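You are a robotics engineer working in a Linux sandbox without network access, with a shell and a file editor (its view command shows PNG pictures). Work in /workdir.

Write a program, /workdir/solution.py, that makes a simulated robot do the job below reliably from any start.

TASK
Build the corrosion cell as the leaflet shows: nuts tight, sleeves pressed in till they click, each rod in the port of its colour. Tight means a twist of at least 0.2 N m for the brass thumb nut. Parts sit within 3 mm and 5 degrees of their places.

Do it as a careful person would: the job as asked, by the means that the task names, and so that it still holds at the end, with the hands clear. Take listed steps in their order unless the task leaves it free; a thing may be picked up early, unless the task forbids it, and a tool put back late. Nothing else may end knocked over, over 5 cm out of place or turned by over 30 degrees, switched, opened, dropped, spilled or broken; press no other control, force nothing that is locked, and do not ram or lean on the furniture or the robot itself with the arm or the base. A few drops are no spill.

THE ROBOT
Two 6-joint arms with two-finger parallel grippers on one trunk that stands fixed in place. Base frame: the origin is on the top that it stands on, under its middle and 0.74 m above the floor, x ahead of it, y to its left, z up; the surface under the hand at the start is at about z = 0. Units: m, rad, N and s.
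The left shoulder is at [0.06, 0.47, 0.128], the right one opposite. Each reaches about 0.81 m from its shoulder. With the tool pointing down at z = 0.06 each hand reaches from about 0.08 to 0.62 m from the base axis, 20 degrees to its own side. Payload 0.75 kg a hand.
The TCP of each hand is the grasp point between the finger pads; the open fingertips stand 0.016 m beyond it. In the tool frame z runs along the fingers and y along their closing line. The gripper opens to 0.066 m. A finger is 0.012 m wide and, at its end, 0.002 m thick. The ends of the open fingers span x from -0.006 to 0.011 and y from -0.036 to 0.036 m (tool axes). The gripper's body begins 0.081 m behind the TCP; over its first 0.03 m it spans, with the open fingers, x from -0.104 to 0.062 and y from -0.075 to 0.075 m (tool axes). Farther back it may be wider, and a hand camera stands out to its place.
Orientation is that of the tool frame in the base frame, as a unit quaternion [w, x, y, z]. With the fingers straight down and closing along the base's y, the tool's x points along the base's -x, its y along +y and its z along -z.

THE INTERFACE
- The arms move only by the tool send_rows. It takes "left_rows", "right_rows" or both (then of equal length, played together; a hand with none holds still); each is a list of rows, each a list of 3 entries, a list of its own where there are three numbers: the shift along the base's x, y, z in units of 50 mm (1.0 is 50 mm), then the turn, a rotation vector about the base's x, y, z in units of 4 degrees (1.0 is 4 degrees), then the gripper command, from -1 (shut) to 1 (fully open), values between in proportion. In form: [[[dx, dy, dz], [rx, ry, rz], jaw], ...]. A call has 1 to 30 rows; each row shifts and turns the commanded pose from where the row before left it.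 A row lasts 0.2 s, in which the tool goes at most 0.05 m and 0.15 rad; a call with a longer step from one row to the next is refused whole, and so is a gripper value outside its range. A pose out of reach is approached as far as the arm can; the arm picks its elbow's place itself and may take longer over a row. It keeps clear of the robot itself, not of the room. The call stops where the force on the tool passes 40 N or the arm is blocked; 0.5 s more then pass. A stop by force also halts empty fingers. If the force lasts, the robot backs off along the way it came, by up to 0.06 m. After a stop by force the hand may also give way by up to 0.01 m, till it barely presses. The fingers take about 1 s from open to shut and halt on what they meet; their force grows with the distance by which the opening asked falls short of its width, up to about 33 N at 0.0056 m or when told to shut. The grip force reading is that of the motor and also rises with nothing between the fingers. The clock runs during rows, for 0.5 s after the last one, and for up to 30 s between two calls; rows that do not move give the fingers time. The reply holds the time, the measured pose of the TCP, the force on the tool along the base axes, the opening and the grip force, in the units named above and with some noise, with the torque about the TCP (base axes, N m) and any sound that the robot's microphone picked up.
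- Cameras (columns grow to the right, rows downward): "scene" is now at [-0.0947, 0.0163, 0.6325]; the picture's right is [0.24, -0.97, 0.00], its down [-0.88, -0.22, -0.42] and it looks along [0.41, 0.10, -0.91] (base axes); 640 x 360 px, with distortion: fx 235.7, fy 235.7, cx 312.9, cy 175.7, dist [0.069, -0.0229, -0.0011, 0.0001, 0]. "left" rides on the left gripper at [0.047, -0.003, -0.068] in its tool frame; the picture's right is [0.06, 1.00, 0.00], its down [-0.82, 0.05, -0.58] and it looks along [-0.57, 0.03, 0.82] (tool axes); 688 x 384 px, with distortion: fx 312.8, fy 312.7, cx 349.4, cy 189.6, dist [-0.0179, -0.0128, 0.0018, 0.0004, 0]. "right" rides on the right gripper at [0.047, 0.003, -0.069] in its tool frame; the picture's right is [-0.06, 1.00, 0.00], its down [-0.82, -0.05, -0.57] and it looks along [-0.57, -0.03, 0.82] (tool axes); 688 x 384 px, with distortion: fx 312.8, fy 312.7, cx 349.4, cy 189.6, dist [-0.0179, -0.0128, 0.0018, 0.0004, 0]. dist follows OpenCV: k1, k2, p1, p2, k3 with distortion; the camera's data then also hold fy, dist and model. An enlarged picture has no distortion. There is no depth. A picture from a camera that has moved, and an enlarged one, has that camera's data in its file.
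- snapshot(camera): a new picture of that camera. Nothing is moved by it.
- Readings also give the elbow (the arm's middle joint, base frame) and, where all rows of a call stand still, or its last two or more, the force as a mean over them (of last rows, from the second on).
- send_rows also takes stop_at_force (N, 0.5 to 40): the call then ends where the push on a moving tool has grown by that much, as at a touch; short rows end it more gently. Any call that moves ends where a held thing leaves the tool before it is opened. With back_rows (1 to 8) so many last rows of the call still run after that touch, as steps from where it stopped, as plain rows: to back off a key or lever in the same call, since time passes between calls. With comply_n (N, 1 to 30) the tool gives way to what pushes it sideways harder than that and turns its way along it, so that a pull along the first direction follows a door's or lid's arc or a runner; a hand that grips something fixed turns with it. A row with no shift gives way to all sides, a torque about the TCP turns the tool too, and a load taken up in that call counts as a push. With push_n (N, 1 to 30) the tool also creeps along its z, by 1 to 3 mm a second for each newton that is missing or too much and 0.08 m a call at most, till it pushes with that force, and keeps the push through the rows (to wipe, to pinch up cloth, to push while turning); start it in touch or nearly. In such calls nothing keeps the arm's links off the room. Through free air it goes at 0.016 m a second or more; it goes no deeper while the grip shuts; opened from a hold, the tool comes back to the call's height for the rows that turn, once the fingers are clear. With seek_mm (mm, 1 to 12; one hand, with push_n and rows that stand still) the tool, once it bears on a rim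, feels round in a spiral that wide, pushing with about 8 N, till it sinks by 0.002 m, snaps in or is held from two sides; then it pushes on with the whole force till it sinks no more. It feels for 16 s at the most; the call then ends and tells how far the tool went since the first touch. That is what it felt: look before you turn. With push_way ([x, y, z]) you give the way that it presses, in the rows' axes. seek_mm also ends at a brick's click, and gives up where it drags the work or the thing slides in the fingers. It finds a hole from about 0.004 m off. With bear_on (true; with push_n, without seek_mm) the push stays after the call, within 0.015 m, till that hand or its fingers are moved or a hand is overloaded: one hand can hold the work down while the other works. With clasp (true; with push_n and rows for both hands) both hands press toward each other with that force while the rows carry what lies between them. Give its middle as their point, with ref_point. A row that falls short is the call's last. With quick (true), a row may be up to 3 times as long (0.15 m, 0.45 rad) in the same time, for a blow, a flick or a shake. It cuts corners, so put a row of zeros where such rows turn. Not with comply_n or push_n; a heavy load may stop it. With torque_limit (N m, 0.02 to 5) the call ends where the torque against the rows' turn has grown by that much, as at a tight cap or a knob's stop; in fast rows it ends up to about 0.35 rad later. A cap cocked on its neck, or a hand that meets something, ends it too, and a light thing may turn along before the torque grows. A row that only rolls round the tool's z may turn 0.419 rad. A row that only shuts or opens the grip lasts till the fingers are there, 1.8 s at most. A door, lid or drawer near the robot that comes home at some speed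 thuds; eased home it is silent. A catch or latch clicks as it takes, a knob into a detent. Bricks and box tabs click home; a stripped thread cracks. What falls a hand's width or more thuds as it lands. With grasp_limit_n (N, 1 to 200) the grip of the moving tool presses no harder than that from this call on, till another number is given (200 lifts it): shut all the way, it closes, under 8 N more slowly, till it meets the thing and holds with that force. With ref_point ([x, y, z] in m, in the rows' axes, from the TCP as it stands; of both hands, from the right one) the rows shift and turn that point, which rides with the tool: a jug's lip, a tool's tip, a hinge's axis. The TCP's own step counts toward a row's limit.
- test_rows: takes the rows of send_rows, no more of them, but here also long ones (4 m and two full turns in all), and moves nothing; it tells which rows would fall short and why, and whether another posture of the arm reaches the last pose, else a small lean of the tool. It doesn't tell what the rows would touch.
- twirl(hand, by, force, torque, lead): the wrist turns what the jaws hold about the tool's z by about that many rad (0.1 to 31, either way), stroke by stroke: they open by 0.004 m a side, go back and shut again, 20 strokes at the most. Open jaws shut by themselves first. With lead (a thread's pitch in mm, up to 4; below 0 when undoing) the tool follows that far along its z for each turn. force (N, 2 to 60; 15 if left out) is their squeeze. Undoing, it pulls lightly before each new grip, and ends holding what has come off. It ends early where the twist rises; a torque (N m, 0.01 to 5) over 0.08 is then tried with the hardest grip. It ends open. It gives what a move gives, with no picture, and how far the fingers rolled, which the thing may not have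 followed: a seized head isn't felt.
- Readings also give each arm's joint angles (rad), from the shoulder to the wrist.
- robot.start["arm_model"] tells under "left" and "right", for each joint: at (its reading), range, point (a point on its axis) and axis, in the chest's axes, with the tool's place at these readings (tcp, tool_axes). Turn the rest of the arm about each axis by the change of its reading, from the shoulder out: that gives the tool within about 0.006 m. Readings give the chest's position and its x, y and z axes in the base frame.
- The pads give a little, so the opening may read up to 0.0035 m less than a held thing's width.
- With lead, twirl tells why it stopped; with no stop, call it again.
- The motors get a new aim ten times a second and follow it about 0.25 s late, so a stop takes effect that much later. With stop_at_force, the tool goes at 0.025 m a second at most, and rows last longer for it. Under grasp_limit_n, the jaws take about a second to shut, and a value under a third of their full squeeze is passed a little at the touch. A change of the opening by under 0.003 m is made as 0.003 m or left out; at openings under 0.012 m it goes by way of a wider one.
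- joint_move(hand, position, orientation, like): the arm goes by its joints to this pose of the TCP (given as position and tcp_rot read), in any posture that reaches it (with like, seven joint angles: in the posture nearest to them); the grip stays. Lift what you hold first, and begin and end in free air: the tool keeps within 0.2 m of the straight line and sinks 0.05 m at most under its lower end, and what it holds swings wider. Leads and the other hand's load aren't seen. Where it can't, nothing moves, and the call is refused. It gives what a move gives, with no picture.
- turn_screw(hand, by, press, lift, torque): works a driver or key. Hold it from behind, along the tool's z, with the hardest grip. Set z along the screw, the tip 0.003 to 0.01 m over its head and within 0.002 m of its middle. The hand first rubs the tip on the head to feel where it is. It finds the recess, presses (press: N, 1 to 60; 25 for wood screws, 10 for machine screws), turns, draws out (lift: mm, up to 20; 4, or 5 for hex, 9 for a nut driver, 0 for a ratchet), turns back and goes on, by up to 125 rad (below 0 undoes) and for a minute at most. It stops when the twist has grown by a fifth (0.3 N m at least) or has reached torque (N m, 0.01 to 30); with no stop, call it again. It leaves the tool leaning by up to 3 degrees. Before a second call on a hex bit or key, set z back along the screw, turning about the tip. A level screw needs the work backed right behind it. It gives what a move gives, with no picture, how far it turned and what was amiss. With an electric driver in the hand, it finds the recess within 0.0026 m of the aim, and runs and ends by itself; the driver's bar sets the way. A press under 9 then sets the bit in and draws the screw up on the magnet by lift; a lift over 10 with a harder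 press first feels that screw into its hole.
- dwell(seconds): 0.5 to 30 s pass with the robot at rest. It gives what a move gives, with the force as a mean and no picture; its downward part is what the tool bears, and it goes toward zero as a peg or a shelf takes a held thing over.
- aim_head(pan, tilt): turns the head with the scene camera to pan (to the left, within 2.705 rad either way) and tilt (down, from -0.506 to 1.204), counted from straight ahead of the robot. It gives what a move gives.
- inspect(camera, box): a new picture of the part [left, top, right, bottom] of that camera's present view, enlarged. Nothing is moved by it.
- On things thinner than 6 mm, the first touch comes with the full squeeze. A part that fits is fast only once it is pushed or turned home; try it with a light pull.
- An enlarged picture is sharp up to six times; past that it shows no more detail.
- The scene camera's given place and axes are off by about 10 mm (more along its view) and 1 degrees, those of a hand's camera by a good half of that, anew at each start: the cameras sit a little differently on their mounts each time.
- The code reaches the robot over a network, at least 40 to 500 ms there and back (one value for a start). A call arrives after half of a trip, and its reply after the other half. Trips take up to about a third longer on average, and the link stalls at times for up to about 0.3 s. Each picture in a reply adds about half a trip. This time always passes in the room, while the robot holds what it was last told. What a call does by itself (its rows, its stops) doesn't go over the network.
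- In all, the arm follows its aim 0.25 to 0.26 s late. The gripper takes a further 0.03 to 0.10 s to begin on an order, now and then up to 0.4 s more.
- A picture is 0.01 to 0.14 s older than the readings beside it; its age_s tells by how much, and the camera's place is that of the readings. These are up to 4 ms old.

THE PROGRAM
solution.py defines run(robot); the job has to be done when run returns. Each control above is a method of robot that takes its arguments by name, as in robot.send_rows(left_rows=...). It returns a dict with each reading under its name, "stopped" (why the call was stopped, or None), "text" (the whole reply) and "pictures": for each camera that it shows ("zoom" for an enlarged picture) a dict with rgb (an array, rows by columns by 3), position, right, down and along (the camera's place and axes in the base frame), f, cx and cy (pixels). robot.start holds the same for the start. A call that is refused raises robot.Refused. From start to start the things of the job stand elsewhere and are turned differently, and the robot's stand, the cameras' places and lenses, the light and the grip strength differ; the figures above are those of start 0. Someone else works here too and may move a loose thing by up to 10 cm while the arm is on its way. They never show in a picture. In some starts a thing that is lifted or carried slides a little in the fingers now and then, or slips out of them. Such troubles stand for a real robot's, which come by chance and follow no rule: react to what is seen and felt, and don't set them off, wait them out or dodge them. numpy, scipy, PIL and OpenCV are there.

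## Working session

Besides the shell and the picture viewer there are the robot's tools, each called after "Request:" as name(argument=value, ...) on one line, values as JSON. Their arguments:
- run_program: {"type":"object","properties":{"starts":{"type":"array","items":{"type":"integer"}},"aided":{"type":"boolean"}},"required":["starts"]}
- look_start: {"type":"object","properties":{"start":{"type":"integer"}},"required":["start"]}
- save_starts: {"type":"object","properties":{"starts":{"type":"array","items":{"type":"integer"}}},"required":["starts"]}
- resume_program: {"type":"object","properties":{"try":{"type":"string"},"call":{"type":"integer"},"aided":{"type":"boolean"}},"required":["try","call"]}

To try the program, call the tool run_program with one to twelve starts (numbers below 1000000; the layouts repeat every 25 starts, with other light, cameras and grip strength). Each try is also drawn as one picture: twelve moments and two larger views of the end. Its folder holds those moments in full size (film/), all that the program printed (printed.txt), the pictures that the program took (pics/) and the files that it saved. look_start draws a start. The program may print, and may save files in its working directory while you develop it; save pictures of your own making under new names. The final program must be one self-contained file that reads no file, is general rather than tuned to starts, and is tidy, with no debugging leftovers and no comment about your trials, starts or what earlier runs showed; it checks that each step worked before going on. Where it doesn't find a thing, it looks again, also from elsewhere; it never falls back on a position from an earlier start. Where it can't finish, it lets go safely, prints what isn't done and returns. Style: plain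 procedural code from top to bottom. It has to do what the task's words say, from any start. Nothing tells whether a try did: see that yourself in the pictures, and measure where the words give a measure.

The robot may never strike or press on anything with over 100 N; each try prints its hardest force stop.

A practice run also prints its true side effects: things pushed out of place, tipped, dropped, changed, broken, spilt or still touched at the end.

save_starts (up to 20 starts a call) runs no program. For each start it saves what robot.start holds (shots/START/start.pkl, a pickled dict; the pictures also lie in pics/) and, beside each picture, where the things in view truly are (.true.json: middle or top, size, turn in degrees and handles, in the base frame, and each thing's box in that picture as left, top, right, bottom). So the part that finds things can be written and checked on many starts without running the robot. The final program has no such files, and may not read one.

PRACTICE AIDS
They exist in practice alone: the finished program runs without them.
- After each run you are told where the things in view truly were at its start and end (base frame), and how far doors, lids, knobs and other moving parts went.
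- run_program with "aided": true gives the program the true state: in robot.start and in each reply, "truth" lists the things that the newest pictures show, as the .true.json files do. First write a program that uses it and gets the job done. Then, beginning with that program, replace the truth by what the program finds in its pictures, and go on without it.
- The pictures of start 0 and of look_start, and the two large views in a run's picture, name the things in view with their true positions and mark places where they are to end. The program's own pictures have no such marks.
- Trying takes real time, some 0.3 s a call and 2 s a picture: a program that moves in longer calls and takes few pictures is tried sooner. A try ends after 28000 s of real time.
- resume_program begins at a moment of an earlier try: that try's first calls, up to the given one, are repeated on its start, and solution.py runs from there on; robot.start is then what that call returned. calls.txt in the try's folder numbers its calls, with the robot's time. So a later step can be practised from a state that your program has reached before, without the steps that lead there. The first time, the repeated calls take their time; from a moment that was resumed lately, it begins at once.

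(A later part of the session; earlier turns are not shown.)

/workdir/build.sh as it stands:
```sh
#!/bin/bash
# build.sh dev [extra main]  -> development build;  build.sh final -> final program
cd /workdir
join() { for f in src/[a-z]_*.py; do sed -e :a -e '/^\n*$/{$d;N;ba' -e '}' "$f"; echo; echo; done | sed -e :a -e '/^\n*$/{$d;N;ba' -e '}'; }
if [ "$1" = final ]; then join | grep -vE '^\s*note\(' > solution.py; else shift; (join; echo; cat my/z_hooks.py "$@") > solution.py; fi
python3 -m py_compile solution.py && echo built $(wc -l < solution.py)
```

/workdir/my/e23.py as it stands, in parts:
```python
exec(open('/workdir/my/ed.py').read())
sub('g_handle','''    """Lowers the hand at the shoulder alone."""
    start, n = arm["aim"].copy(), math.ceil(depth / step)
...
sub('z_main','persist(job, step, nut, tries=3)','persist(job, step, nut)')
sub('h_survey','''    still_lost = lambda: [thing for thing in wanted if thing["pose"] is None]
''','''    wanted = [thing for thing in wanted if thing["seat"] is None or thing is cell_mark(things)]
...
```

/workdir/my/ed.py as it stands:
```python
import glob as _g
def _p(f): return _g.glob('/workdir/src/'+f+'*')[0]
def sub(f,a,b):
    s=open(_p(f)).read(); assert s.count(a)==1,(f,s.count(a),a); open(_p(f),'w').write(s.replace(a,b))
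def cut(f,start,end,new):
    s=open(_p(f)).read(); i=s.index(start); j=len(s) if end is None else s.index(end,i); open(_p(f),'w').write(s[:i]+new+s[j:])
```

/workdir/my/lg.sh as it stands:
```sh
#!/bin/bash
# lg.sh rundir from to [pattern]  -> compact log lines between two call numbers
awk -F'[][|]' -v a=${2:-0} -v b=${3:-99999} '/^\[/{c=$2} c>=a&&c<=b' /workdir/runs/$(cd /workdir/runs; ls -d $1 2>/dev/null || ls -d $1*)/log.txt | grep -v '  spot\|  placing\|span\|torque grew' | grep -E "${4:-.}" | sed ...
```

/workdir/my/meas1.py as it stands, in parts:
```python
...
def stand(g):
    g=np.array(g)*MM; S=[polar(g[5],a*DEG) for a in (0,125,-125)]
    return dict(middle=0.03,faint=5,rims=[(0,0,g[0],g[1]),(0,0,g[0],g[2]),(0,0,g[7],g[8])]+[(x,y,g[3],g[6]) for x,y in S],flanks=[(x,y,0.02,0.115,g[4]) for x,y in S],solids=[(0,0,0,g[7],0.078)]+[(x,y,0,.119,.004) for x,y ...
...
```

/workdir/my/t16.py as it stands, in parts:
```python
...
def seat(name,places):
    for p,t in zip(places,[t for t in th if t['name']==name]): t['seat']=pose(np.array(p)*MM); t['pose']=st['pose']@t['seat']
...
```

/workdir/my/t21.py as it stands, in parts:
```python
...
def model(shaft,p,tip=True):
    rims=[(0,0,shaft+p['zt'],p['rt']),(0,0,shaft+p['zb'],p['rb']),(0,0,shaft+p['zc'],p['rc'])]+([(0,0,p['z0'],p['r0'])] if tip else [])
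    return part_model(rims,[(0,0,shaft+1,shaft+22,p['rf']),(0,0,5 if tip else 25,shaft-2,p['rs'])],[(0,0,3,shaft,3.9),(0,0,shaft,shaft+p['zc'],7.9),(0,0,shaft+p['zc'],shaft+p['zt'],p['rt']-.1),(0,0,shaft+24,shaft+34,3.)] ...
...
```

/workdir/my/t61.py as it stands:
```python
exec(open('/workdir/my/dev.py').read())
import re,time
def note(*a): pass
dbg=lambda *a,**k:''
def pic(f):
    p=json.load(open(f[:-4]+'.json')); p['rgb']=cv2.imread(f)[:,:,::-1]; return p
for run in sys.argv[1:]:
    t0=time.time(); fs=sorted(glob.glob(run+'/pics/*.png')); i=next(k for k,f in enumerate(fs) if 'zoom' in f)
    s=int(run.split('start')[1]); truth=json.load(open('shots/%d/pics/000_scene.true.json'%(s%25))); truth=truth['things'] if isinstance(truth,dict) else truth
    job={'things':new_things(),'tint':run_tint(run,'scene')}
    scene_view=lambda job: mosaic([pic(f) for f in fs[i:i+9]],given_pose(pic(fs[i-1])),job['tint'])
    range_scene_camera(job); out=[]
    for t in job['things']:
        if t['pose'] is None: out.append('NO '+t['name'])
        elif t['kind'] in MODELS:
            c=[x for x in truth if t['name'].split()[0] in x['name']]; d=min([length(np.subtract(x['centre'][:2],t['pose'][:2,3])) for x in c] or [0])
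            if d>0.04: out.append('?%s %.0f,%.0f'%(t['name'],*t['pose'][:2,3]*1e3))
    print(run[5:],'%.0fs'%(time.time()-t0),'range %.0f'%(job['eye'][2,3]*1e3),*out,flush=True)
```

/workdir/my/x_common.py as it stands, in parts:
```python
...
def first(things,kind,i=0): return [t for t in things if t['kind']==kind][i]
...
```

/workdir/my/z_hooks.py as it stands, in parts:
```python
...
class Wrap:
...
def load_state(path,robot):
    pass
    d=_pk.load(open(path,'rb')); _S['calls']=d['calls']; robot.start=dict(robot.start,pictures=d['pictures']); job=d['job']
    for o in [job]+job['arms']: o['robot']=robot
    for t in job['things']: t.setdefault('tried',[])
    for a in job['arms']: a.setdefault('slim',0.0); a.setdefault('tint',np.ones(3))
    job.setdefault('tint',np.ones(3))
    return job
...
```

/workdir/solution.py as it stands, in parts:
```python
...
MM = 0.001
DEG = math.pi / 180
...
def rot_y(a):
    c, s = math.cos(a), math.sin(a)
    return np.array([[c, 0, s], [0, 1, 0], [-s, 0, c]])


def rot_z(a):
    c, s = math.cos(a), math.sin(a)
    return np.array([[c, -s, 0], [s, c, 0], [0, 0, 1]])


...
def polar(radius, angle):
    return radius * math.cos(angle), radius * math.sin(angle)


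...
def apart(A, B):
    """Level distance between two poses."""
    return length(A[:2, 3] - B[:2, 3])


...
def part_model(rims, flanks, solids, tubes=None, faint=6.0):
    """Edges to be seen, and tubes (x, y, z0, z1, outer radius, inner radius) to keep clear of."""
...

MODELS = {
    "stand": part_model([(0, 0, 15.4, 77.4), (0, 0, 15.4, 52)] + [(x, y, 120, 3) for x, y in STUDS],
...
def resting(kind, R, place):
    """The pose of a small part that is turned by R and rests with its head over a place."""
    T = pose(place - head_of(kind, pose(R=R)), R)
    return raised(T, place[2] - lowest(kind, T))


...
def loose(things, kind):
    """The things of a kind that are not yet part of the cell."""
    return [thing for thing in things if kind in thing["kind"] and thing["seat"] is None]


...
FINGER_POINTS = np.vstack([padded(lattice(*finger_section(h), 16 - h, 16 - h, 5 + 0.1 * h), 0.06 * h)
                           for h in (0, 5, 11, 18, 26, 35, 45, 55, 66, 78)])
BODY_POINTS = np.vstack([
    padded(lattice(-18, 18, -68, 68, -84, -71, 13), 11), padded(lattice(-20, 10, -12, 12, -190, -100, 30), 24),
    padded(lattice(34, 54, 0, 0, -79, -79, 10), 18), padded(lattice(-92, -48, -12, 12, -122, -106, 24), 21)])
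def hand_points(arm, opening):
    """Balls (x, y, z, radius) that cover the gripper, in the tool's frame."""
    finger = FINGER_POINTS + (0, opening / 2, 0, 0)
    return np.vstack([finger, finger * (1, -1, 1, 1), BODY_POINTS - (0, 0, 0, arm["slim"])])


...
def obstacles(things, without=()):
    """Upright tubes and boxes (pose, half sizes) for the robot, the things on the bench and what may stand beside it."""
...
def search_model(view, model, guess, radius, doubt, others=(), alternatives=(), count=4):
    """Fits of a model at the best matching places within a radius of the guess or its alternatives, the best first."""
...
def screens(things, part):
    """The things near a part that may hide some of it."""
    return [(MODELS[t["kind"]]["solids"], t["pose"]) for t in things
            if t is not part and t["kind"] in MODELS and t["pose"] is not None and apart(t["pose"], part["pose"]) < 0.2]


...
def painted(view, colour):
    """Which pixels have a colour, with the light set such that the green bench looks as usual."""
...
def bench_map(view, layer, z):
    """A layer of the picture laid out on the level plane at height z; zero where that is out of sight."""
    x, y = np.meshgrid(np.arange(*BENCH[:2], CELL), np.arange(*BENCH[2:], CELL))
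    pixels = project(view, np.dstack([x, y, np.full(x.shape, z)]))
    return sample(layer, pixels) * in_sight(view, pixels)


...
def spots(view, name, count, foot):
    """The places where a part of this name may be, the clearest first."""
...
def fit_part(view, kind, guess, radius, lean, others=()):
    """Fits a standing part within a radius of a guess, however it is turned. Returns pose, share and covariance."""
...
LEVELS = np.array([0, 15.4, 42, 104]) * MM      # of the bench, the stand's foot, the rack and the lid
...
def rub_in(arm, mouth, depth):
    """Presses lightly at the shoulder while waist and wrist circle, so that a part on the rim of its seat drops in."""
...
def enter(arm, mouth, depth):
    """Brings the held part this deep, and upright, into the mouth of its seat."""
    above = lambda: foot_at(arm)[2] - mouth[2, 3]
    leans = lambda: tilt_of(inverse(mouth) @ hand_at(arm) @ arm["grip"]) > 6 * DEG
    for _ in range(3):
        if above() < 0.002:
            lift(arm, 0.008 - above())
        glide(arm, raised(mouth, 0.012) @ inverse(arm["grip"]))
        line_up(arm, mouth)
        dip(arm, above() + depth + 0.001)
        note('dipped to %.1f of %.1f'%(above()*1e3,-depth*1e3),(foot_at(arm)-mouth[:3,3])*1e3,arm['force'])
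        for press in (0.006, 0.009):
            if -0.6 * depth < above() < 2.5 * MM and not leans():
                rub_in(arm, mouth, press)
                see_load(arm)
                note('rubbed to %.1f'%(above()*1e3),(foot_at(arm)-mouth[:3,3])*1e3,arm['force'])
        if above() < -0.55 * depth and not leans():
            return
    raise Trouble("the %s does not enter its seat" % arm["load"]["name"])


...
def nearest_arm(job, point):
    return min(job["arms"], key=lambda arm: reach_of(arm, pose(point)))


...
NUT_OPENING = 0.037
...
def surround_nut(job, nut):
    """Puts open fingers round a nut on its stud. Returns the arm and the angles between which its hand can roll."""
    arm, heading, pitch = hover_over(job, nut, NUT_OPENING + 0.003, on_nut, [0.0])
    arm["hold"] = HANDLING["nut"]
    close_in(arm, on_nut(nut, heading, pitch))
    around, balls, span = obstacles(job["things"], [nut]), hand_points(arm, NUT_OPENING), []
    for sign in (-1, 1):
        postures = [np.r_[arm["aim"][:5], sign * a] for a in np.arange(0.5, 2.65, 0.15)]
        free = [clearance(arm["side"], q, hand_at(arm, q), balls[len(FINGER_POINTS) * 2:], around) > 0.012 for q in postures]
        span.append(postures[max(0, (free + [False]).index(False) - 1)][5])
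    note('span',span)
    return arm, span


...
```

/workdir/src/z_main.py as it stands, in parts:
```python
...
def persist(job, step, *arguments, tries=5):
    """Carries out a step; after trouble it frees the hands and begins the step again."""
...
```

```bash
cd /workdir && grep -H "left the tool\|slipped out\|slid far\|was missed" runs/0{2[5-9],3[0-3],35,36,37,40,46}_*/log.txt 2>/dev/null | grep TROUBLE | while IFS= read l; do f=${l%%:*}; c=$(echo "$l" | sed -E 's/^[^[]*\[([0-9]+).*/\1/'); s=$(awk -F'[][|]' -v c=$c '$2<=c && /STEP install/{x=$0} $2>=c&&/TROUBLE/{exit} END{print x}' $f | sed -E 's/.*STEP install_next //'); echo "$(dirname $f | cut -c6-) $c $s $(echo "$l" | sed -E 's/.*TROUBLE //' | cut -c1-70)"; done; W=200 my/lg.sh 046_start75 0 2000 | grep -v "any way" | grep -B4 -A22 "TROUBLE the left arm" | cut -c1-180
```

```text
032_start5 207 ['nut']  the right arm was stopped on its way: stopped in row 6 (right hand): t
033_start10 188 ['nut']  the right arm was stopped on its way: stopped in row 8 (right hand): t
033_start12 149 ['gasket']  the left arm was stopped on its way: stopped in row 5 (left hand): the
033_start12 264 ['nut']  the right arm was stopped on its way: stopped in row 6 (right hand): t
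040_start53 86 ['jar']  the jar has slid far in the fingers File "solution.py", line 1557, in 
040_start53 137 ['gasket']  the left arm was stopped on its way: stopped in row 6 (left hand): the
040_start63 209 ['nut']  the left arm was stopped on its way: stopped in row 8 (left hand): the
040_start63 444 ['nut']  the left arm was stopped on its way: stopped in row 30 (left hand): th
046_start75 138 ['lid']  the left arm was stopped on its way: stopped in row 6 (left hand): the
135 closed in (-0.4 0.3 0.2 | 0.1 0 -0.2)
136 measure lid #33 (306.4 409.9 1.1 | 0 0.2 66.3) 0.88 
137 closed 0.0282 32.9
138 > send_rows F [4.9, -1.3, 1.6] w 0 | stopped in row 6 (left hand): the held thing left the tool; the commanded pose is now the measured one
138 TROUBLE the left arm was stopped on its way: stopped in row 6 (left hand): the held thing left the tool; the commanded pose is now the measured one File "solution.py", line 787
140 STEP install_next ['lid'] 
153 scene view #34
153 searching ['lid'] []
153 PLAN lid left [0. 5.] 1.1435778972996542 0
155 measure stand #35 (156.5 -60.4 -0.4 | 0 -0.1 25.3) 0.79 
157 measure lid #36 (305.5 411.3 0.8 | -0.1 0.2 67.2) 0.95 
160 closed in (-0.2 -0.6 0.4 | -0.1 -0.1 0.2)
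161 measure lid #37 (305.1 411.3 1.2 | -0.1 -0.2 67.3) 0.88 
162 closed 0.0286 32.9
164 load lid #38 0.88 [ 0.62 0.08 0.54 0.42 -0.19 0.04] (303.6 410.4 39.3 | 0.1 0.3 67.1) 
166 load lid #39 0.88 [ 0. 0.01 -0.01 0.01 0.01 0. ] (158.9 -59.0 150.3 | -0.1 0.4 25.2) 
169 load lid #40 0.88 [ 0. 0. 0. 0.01 -0. 0. ] (156.5 -61.1 125.2 | 0 0.6 25.1) 
169 line_up [ 0.05 -0.68] 5.5 [ 0.73 7.26 -4.59 -2.25 0.91 4.07]
171 line_up [-0.17 0.27] 4.1 [-0.55 5.21 -6.15 0.94 6.64 -5.18]
172 dipped to -13.3 of -10.0 [ -0.65 0.23 -13.3 ] [-1.3 4. -6.9]
173 sink [-0.63 0.09 2.2 ] [ 0. 2.1 -3.6] 0.0286
173 lowered to 0.2 [-0.64 -0.06 0.19] drift [0. 0. 0.]
178 measure lid #41 (156.7 -61.1 93.6 | -0.1 0 25.6) 0.99 
178 seated lid [ 0.29 -0.71 -0.05]
178 STEP install_next ['nut'] 
178 PLAN nut right [60. 0.] 2.0112362414112024 0
181 lie nut #42 [ 255.38 -199.01 0. ] (255.4 -199.8 0.1 | -0.2 0.3 -0.0) tilt 0 evidence 86 share 0.80 
```

```bash
cd /workdir && cat > my/y8.py <<'EOF'

def run(robot):
    robot=Wrap(robot); job=load_state('/workdir/runs/046_start69/states/279.pkl',robot)
    for step in (run_down,snug_down):
        for nut in [t for t in job['things'] if t['kind']=='nut']: persist(job,step,nut)
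EOF
./build.sh dev my/y8.py
```

```text
built 2464
```

Request:
resume_program(try="046_start69", call=279)

```text
start 69: the program ran to its end; ended at 971 s after 168 calls; force stops 0; side effects: none; picture: runs/048_start69/film.png
truly, at the start (base frame, m): cell stand middle [0.298, 0.0, 0.06], turned -91.0 degrees; glass jar middle [0.11, 0.171, 0.041], turned -2.0 degrees; orange rim gasket middle [0.37, 0.168, 0.006], turned -95.0 degrees; white cell lid middle [0.255, 0.347, 0.014], turned -168.0 degrees; green specimen rod middle [0.365, -0.283, 0.077], turned -91.0 degrees; purple gas tube middle [0.364, -0.375, 0.068], turned -91.0 degrees; red graphite rod middle [0.367, -0.145, 0.068], turned -91.0 degrees; red graphite rod middle [0.365, -0.329, 0.068], turned -91.0 degrees; blue reference electrode middle [0.366, -0.237, 0.068], turned -91.0 degrees; yellow temperature probe middle [0.367, -0.191, 0.068], turned -91.0 degrees; brass thumb nut middle [0.177, -0.122, 0.008], turned -66.0 degrees; brass thumb nut middle [0.183, -0.344, 0.008], turned 8.0 degrees; brass thumb nut middle [0.182, -0.071, 0.008], turned 17.0 degrees; black port sleeve middle [0.221, 0.111, 0.012], turned 126.0 degrees; black port sleeve middle [0.439, -0.347, 0.012], turned 154.0 degrees; black port sleeve middle [0.132, -0.061, 0.012], turned -13.0 degrees
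truly, at the end (base frame, m): cell stand middle [0.305, 0.008, 0.06], turned -84.0 degrees; glass jar middle [0.304, 0.008, 0.05], turned 34.0 degrees; white cell lid middle [0.305, 0.008, 0.108], turned -84.0 degrees; green specimen rod middle [0.365, -0.283, 0.077], turned -91.0 degrees; purple gas tube middle [0.364, -0.375, 0.068], turned -91.0 degrees; red graphite rod middle [0.367, -0.145, 0.068], turned -91.0 degrees; red graphite rod middle [0.365, -0.329, 0.068], turned -91.0 degrees; blue reference electrode middle [0.366, -0.237, 0.068], turned -91.0 degrees; yellow temperature probe middle [0.367, -0.191, 0.068], turned -91.0 degrees; brass thumb nut middle [0.369, 0.014, 0.111], turned -139.0 degrees; brass thumb nut middle [0.273, -0.049, 0.112], turned 93.0 degrees; brass thumb nut middle [0.262, 0.057, 0.112], turned -149.0 degrees; black port sleeve middle [0.221, 0.111, 0.012], turned 126.0 degrees; black port sleeve middle [0.439, -0.347, 0.012], turned 154.0 degrees; black port sleeve middle [0.132, -0.061, 0.012], turned -13.0 degrees; black port sleeve middle [0.26, -0.327, 0.012], turned 128.0 degrees
```

```bash
cd /workdir && W=150 my/lg.sh 048_start69 279 500 'STEP|search|UPRIGHT|off by|regrip|TROUBLE' | cut -c1-110 | head -70
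```

```text
279 STEP run_down [] 
290 searching ['lid'] []
290 UPRIGHT nut left -55.75558892209118 3.0 1.7863364281728138
301 regrip [ 0.73 1.8 -2.78] 0.0265 11.8
305 regrip [1.61 1.07 1.86] 0.0265 11.4
309 regrip [0.52 2.52 3.18] 0.0265 11.8
312 off by 4.1 [ 1.94 -4.78 5.08 2.72 1.37 6.04]
313 off by 2.5 [ 1.94 -2.06 2.01 2.72 1.37 1.44]
315 regrip [1.21 2.6 1.68] 0.0265 11.6
318 off by 3.6 [ 1.53 -3.74 0. -3.07 -6.14 2.97]
320 regrip [1.01 1.94 1.28] 0.0265 12.2
323 STEP run_down [] 
323 UPRIGHT nut left -63.77946447464669 0 0.7163206918210453
330 regrip [ 1.27 0.83 -0.15] 0.0265 12.7
333 off by 1.6 [ 0.36 -3.19 3.12 2.64 -3.06 2.97]
335 regrip [0.99 1.39 1.59] 0.0265 12.1
338 off by 2.6 [ 0.36 -2.39 3.12 2.64 -3.06 4.5 ]
339 off by 1.9 [ 0.36 -3.13 3.12 -0.42 1.54 -1.63]
341 regrip [1.27 0.82 0.49] 0.0265 11.8
345 regrip [1.4 1.91 1.53] 0.0265 11.3
348 off by 2.6 [ 0. -0.04 0. 3.07 -1.53 2.97]
350 regrip [ 0.54 1.13 -0.99] 0.0265 12.3
354 regrip [1.1 1.16 0.3 ] 0.0265 12.0
357 STEP run_down [] 
357 UPRIGHT nut right 63.494516511386756 0 0.7146248908100065
366 regrip [0.77 0.68 1.34] 0.0265 11.8
369 off by 2.8 [ 1.65 -0.64 -5.01 -1.6 5.62 10.64]
371 regrip [ 1.59 0.3 -1.28] 0.0265 12.4
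374 off by 1.2 [-1.42 -0.29 -3.48 -1.6 1.02 7.57]
376 regrip [ 0.18 0.74 -1.25] 0.0262 12.1
380 regrip [1.32 0.43 0.79] 0.0265 12.8
384 regrip [-0.46 0.13 0.92] 0.0265 12.2
387 off by 2.9 [ 1.65 1.56 -3.48 -3.13 2.55 -1.63]
389 regrip [-0.26 0.54 -0.06] 0.0265 12.1
392 STEP snug_down [] 
392 UPRIGHT nut left -55.70993782273858 3.0 2.173590472109394
400 off by 3.4 [ 1.77 0.12 -11.69 -3.37 11.71 10.64]
402 regrip [ 1.34 0.76 -0.17] 0.0258 33.1
406 regrip [-0.09 1.75 0.42] 0.0262 33.0
409 STEP snug_down [] 
409 UPRIGHT nut left -63.83283776890163 0 1.2830758611089366
418 off by 1.6 [-0.38 -2.62 -1.26 -0.42 -2.33 6.04]
420 regrip [0.25 0.27 1.58] 0.0258 32.9
423 off by 2.2 [-0.38 -2.39 0.28 -0.42 -2.33 10.64]
425 regrip [-0.06 -0.46 -0.68] 0.0258 33.1
428 STEP snug_down [] 
428 UPRIGHT nut right 63.5257400470946 0 1.2820314108023596
439 regrip [-0.5 -0.42 0.52] 0.0258 33.0
442 off by 2.5 [-0.06 -1.39 -2.59 1.47 3.95 4.5 ]
444 regrip [-0.24 0.11 -1.01] 0.0258 32.9
```

```bash
cd /workdir && ./build.sh final && awk 'length>120{print NR": "length": "$0}' solution.py; python3 - <<'EOF'
import ast,re
s=open('/workdir/solution.py').read(); t=ast.parse(s)
names=[]
for n in t.body:
    if isinstance(n,(ast.FunctionDef,ast.ClassDef)): names.append(n.name)
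    if isinstance(n,ast.Assign):
        for x in n.targets: names+= [e.id for e in ast.walk(x) if isinstance(e,ast.Name)]
loads={e.id for e in ast.walk(t) if isinstance(e,ast.Name) and isinstance(e.ctx,ast.Load)}
print('unused globals',[n for n in names if n not in loads]); print('dups',{n for n in names if names.count(n)>1})
for f in ast.walk(t):
    if isinstance(f,ast.FunctionDef):
        st={e.id for e in ast.walk(f) if isinstance(e,ast.Name) and isinstance(e.ctx,ast.Store)}|{a.arg for a in f.args.args}
        ld={e.id for e in ast.walk(f) if isinstance(e,ast.Name) and isinstance(e.ctx,ast.Load)}
        u=st-ld-{'_'}
        if u: print(f.name,u)
        sh=st&set(names)
        if sh: print('  shadows',f.name,sh)
keys=set(re.findall(r'"(\w+)":',s)); print('keys used once',[k for k in keys if s.count('"%s"'%k)<2])
EOF
grep -n "note\|dbg\|tru(" solution.py | head
```

```text
built 2358
188: 121:     return part_model([(0, 0, shaft + 26, 7.15), (0, 0, shaft + 25.2, 7.95), (0, 0, shaft + 1, 7.95), (0, 0, 3.6, 3.97)],
190: 125:                       [(0, 0, 3, shaft + 1, 3.9), (0, 0, shaft + 1, shaft + 25.2, 7.9), (0, 0, shaft + 25, shaft + 26, 7.05),
207: 122:     "sleeve": part_model([(0, 0, 22.4, 10.45), (0, 0, 22.1, 4.3), (0, 0, 9.3, 10.45), (0, 0, 0.5, 6.7), (0, 0, 0.2, 4.6)],
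347: 121:     """Upright tubes and boxes (pose, half sizes) for the robot, the things on the bench and what may stand beside it."""
1051: 121:               for turn in np.arange(-9, 9) * 20 * DEG for lean in np.arange(-3, 5) * 10 * DEG for far in (0, 0.04, 0.09)]
1102: 124:     return ((abs((h - hue + 180) % 360 - 180) <= spread) & (s >= s0) & (s <= s1) & (v >= v0) & (v <= v1)).astype(np.float32)
1147: 123:         weight = cv2.erode(bench_map(view, painted(view, "glass"), z), np.ones((5, 5))) / np.hypot(np.hypot(dx, dy), 0.012)
1197: 122:         T, share, _ = fit_part(view, kind, guess, 0.006 + 0.25 * model["radius"], 0.025, screens(things, {"pose": guess}))
1257: 121:     return [[np.add((x, y), polar(radius + MM, a)).tolist() + [z] for a in np.arange(16) * math.pi / 8 for z in (z0, z1)]
1284: 121:     """Looks in a view, of the whole bench or of a part of it, for the things that have no pose; the large ones first."""
1316: 122:     places = np.array([(*spot, level) for level in LEVELS for spot in spots(view, part["name"], 8, level)]).reshape(-1, 3)
1328: 123:         guess, *more = [resting(kind, rot_z(a) @ rot_y(tilt * DEG), place) for a in np.arange(count) * 2 * math.pi / count]
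1330: 121:         for T, share, _ in search_model(view, model, guess, radius, [0.004] * 3 + [lean, lean, 0], others, more, starts):
1771: 122:     sides = [] if stand is None or loose(job["things"], "lid") else [(arm, a) for arm in job["arms"] for a in (-1.1, 1.1)]
1850: 123:     """Calibrates an arm on the stand and, if that is on its side, the lid. The second arm takes over the first's frame."""
1983: 121:     """The parts, led by the one for the first of the seats, chosen such that one hand reaches each part and its seat."""
2121: 123:     return next((t for t in things if kind in t["kind"] and t["seat"] is not None and apart(t["seat"], seat) < 0.01), None)
2181: 125:         free = [clearance(arm["side"], q, hand_at(arm, q), balls[len(FINGER_POINTS) * 2:], around) > 0.012 for q in postures]
unused globals ['run']
dups set()
  shadows enter {'press'}
keys used once ['_rows']
```

```bash
cd /workdir && cat > my/e24.py <<'EOF'
exec(open('/workdir/my/ed.py').read())
cut('b_parts','    return part_model([(0, 0, shaft + 26, 7.15)','MODELS = {','''    return part_model(
        [(0, 0, shaft + 26, 7.15), (0, 0, shaft + 25.2, 7.95), (0, 0, shaft + 1, 7.95), (0, 0, 3.6, 3.97)],
        [(0, 0, shaft + 2, shaft + 24, 7.95), (0, 0, 5, shaft - 1, 3.97)],
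        [(0, 0, 3, shaft + 1, 3.9), (0, 0, shaft + 1, shaft + 25.2, 7.9), (0, 0, shaft + 25, shaft + 26, 7.05),
         (0, 0, shaft + 26, shaft + 36, 3)])


''')
sub('b_parts','''(0, 0, 0.5, 6.7), (0, 0, 0.2, 4.6)],
                         [(0, 0, 10, 21.5, 10.5), (0, 0, 3, 8, 7)], [(0, 0, 9, 22.4, 10.35)''','''(0, 0, 0.5, 6.7),
                          (0, 0, 0.2, 4.6)], [(0, 0, 10, 21.5, 10.5), (0, 0, 3, 8, 7)],
                         [(0, 0, 9, 22.4, 10.35)''')
sub('b_parts','for the robot, the things on the bench and what may stand beside it.','for the robot, the things on the bench and what may stand by it.')
sub('e_look','''              for turn in np.arange(-9, 9) * 20 * DEG for lean in np.arange(-3, 5) * 10 * DEG for far in (0, 0.04, 0.09)]''',
'''              for turn in np.arange(-9, 9) * 20 * DEG for lean in np.arange(-3, 5) * 10 * DEG
              for far in (0, 0.04, 0.09)]''')
sub('f_find','''    return ((abs((h - hue + 180) % 360 - 180) <= spread) & (s >= s0) & (s <= s1) & (v >= v0) & (v <= v1)).astype(np.float32)''',
'''    match = (abs((h - hue + 180) % 360 - 180) <= spread) & (s >= s0) & (s <= s1) & (v >= v0) & (v <= v1)
    return match.astype(np.float32)''')
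sub('f_find','''        weight = cv2.erode(bench_map(view, painted(view, "glass"), z), np.ones((5, 5))) / np.hypot(np.hypot(dx, dy), 0.012)''',
'''        glass = cv2.erode(bench_map(view, painted(view, "glass"), z), np.ones((5, 5)))
        weight = glass / np.hypot(np.hypot(dx, dy), 0.012)''')
sub('f_find','''        T, share, _ = fit_part(view, kind, guess, 0.006 + 0.25 * model["radius"], 0.025, screens(things, {"pose": guess}))''',
'''        others = screens(things, {"pose": guess})
        T, share, _ = fit_part(view, kind, guess, 0.006 + 0.25 * model["radius"], 0.025, others)''')
sub('f_find','''    return [[np.add((x, y), polar(radius + MM, a)).tolist() + [z] for a in np.arange(16) * math.pi / 8 for z in (z0, z1)]''',
'''    return [[(*np.add((x, y), polar(radius + MM, a)), z) for a in np.arange(16) * math.pi / 8 for z in (z0, z1)]''')
sub('f_find','Looks in a view, of the whole bench or of a part of it, for the things that have no pose; the large ones first.','Looks in a view, of the whole bench or a part of it, for the things that have no pose; the large ones first.')
sub('f_find','''    places = np.array([(*spot, level) for level in LEVELS for spot in spots(view, part["name"], 8, level)]).reshape(-1, 3)''',
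'''    places = np.reshape([(*spot, level) for level in LEVELS for spot in spots(view, part["name"], 8, level)], (-1, 3))''')
sub('f_find','''        guess, *more = [resting(kind, rot_z(a) @ rot_y(tilt * DEG), place) for a in np.arange(count) * 2 * math.pi / count]
        lean, starts = (0.15, 6) if more else (0.02, 3)
        for T, share, _ in search_model(view, model, guess, radius, [0.004] * 3 + [lean, lean, 0], others, more, starts):''',
'''        directions = np.arange(count) * 2 * math.pi / count
        guess, *more = [resting(kind, rot_z(a) @ rot_y(tilt * DEG), place) for a in directions]
        lean, starts = (0.15, 6) if more else (0.02, 3)
        doubt = [0.004] * 3 + [lean, lean, 0]
        for T, share, _ in search_model(view, model, guess, radius, doubt, others, more, starts):''')
sub('h_survey','''    sides = [] if stand is None or loose(job["things"], "lid") else [(arm, a) for arm in job["arms"] for a in (-1.1, 1.1)]
    return [(arm, stand[:3, 3], a, 0.3) for arm, a in sides] + [(nearest_arm(job, p), p, 0.0, 0.0) for p in points]''',
'''    sides = () if stand is None or loose(job["things"], "lid") else (-1.1, 1.1)
    return ([(arm, stand[:3, 3], heading, 0.3) for arm in job["arms"] for heading in sides]
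            + [(nearest_arm(job, point), point, 0.0, 0.0) for point in points])''')
sub('h_survey',"Calibrates an arm on the stand and, if that is on its side, the lid. The second arm takes over the first's frame.","Calibrates an arm on the stand, and on the lid if that is nearer to it. The second arm takes the first's frame.")
sub('i_steps',"The parts, led by the one for the first of the seats, chosen such that one hand reaches each part and its seat.","The parts, led by the one for the first seat, in such an order that one hand reaches each part and its seat.")
sub('i_steps','''    return next((t for t in things if kind in t["kind"] and t["seat"] is not None and apart(t["seat"], seat) < 0.01), None)''',
'''    seated = [thing for thing in things if kind in thing["kind"] and thing["seat"] is not None]
    return next((thing for thing in seated if apart(thing["seat"], seat) < 0.01), None)''')
sub('i_steps','''    around, balls, span = obstacles(job["things"], [nut]), hand_points(arm, NUT_OPENING), []''','''    around, body, span = obstacles(job["things"], [nut]), hand_points(arm, NUT_OPENING)[-len(BODY_POINTS):], []''')
sub('i_steps','balls[len(FINGER_POINTS) * 2:], around)','body, around)')
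sub('g_handle','''        for press in (0.006, 0.009):''','''        for push in (0.006, 0.009):''')
sub('g_handle','rub_in(arm, mouth, press)','rub_in(arm, mouth, push)')
EOF
python3 my/e24.py; ./build.sh final && awk 'length>120{print NR": "length": "$0}' solution.py; ./build.sh dev; (time python3 my/mock.py 7 6 8) 2>&1 | cut -c1-300; python3 my/t61.py 2>&1 | tail -5 | cut -c1-200
```

```text
built 2368
1859: 121:     """Calibrates an arm on the stand, and on the lid if that is nearer to it. The second arm takes the first's frame."""
built 2469
6 45s ok clicks 6 jL0 gL0 lL0 nR5 nR10 nR0 sR0 sR0 sR0 sR0 sL0 sR15 gR15 rR15 route 0.022 0.0 (0, 2, [16, 80, 17, 12]) rR15 yR15 bR20 pR20
8 41s ok clicks 6 jL0 gL0 lL0 nR15 nR0 nR0 sL5 sR-20 sR-5 sL5 sR0 sR0 gR15 rR15 rR15 yR15 bR15 pR15 route 0.022 0.0 (0, 2, [16, 80, 17, 12])

real	1m27.379s
user	1m27.221s
sys	0m0.168s
```

```bash
cd /workdir && cat build.sh && wc -l src/* && awk 'length>120{print FILENAME": "FNR": "length}' src/*.py && grep -n "def calibrate" -A6 src/h_survey.py
```

```text
#!/bin/bash
# build.sh dev [extra main]  -> development build;  build.sh final -> final program
cd /workdir
join() { for f in src/[a-z]_*.py; do sed -e :a -e '/^\n*$/{$d;N;ba' -e '}' "$f"; echo; echo; done | sed -e :a -e '/^\n*$/{$d;N;ba' -e '}'; }
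if [ "$1" = final ]; then join | grep -vE '^\s*note\(' > solution.py; else shift; (join; echo; cat my/z_hooks.py "$@") > solution.py; fi
python3 -m py_compile solution.py && echo built $(wc -l < solution.py)
   157 src/a_geometry.py
   236 src/b_parts.py
   254 src/c_vision.py
   287 src/d_motion.py
   143 src/e_look.py
   270 src/f_find.py
   411 src/g_handle.py
   198 src/h_survey.py
   333 src/i_steps.py
   109 src/z_main.py
  2398 total
src/f_find.py: 269: 142
src/g_handle.py: 26: 149
src/g_handle.py: 44: 181
src/g_handle.py: 94: 214
src/h_survey.py: 111: 124
src/h_survey.py: 119: 121
src/h_survey.py: 188: 156
src/i_steps.py: 111: 138
src/i_steps.py: 280: 122
src/i_steps.py: 292: 222
118:def calibrate(job, arm):
119-    """Calibrates an arm on the stand, and on the lid if that is nearer to it. The second arm takes the first's frame."""
120-    things = job["things"]
121-    stand, lid = the(things, "stand"), the(things, "lid")
122-    find(job, [thing for thing in things if thing["kind"] not in ("nut", "sleeve")])
123-    marks = [stand, lid] if nearest_arm(job, lid["pose"][:3, 3]) is arm else [stand]
124-    marks.sort(key=lambda part: reach_of(arm, part["pose"]) + 0.1 * (part is lid))
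--
162:def calibrate_scene_camera(job):
163-    """Sets the scene camera right by the stand and the lid, and finds everything else again."""
164-    things, view = job["things"], scene_view(job)
165-    points, pixels = [], []
166-    for kind in KEYED:
167-        T, share, _ = fit_part(view, kind, the(things, kind)["pose"], 0.09, 0.04)
168-        if share < 0.6:
--
191:def calibrate_all(job):
192-    """Calibrates both arms and the scene camera."""
193-    for arm in job["arms"]:
194-        arm["sightings"], arm["base"] = [], np.eye(4)
195-    range_scene_camera(job)
196-    for arm in job["arms"]:
197-        calibrate(job, arm)
```

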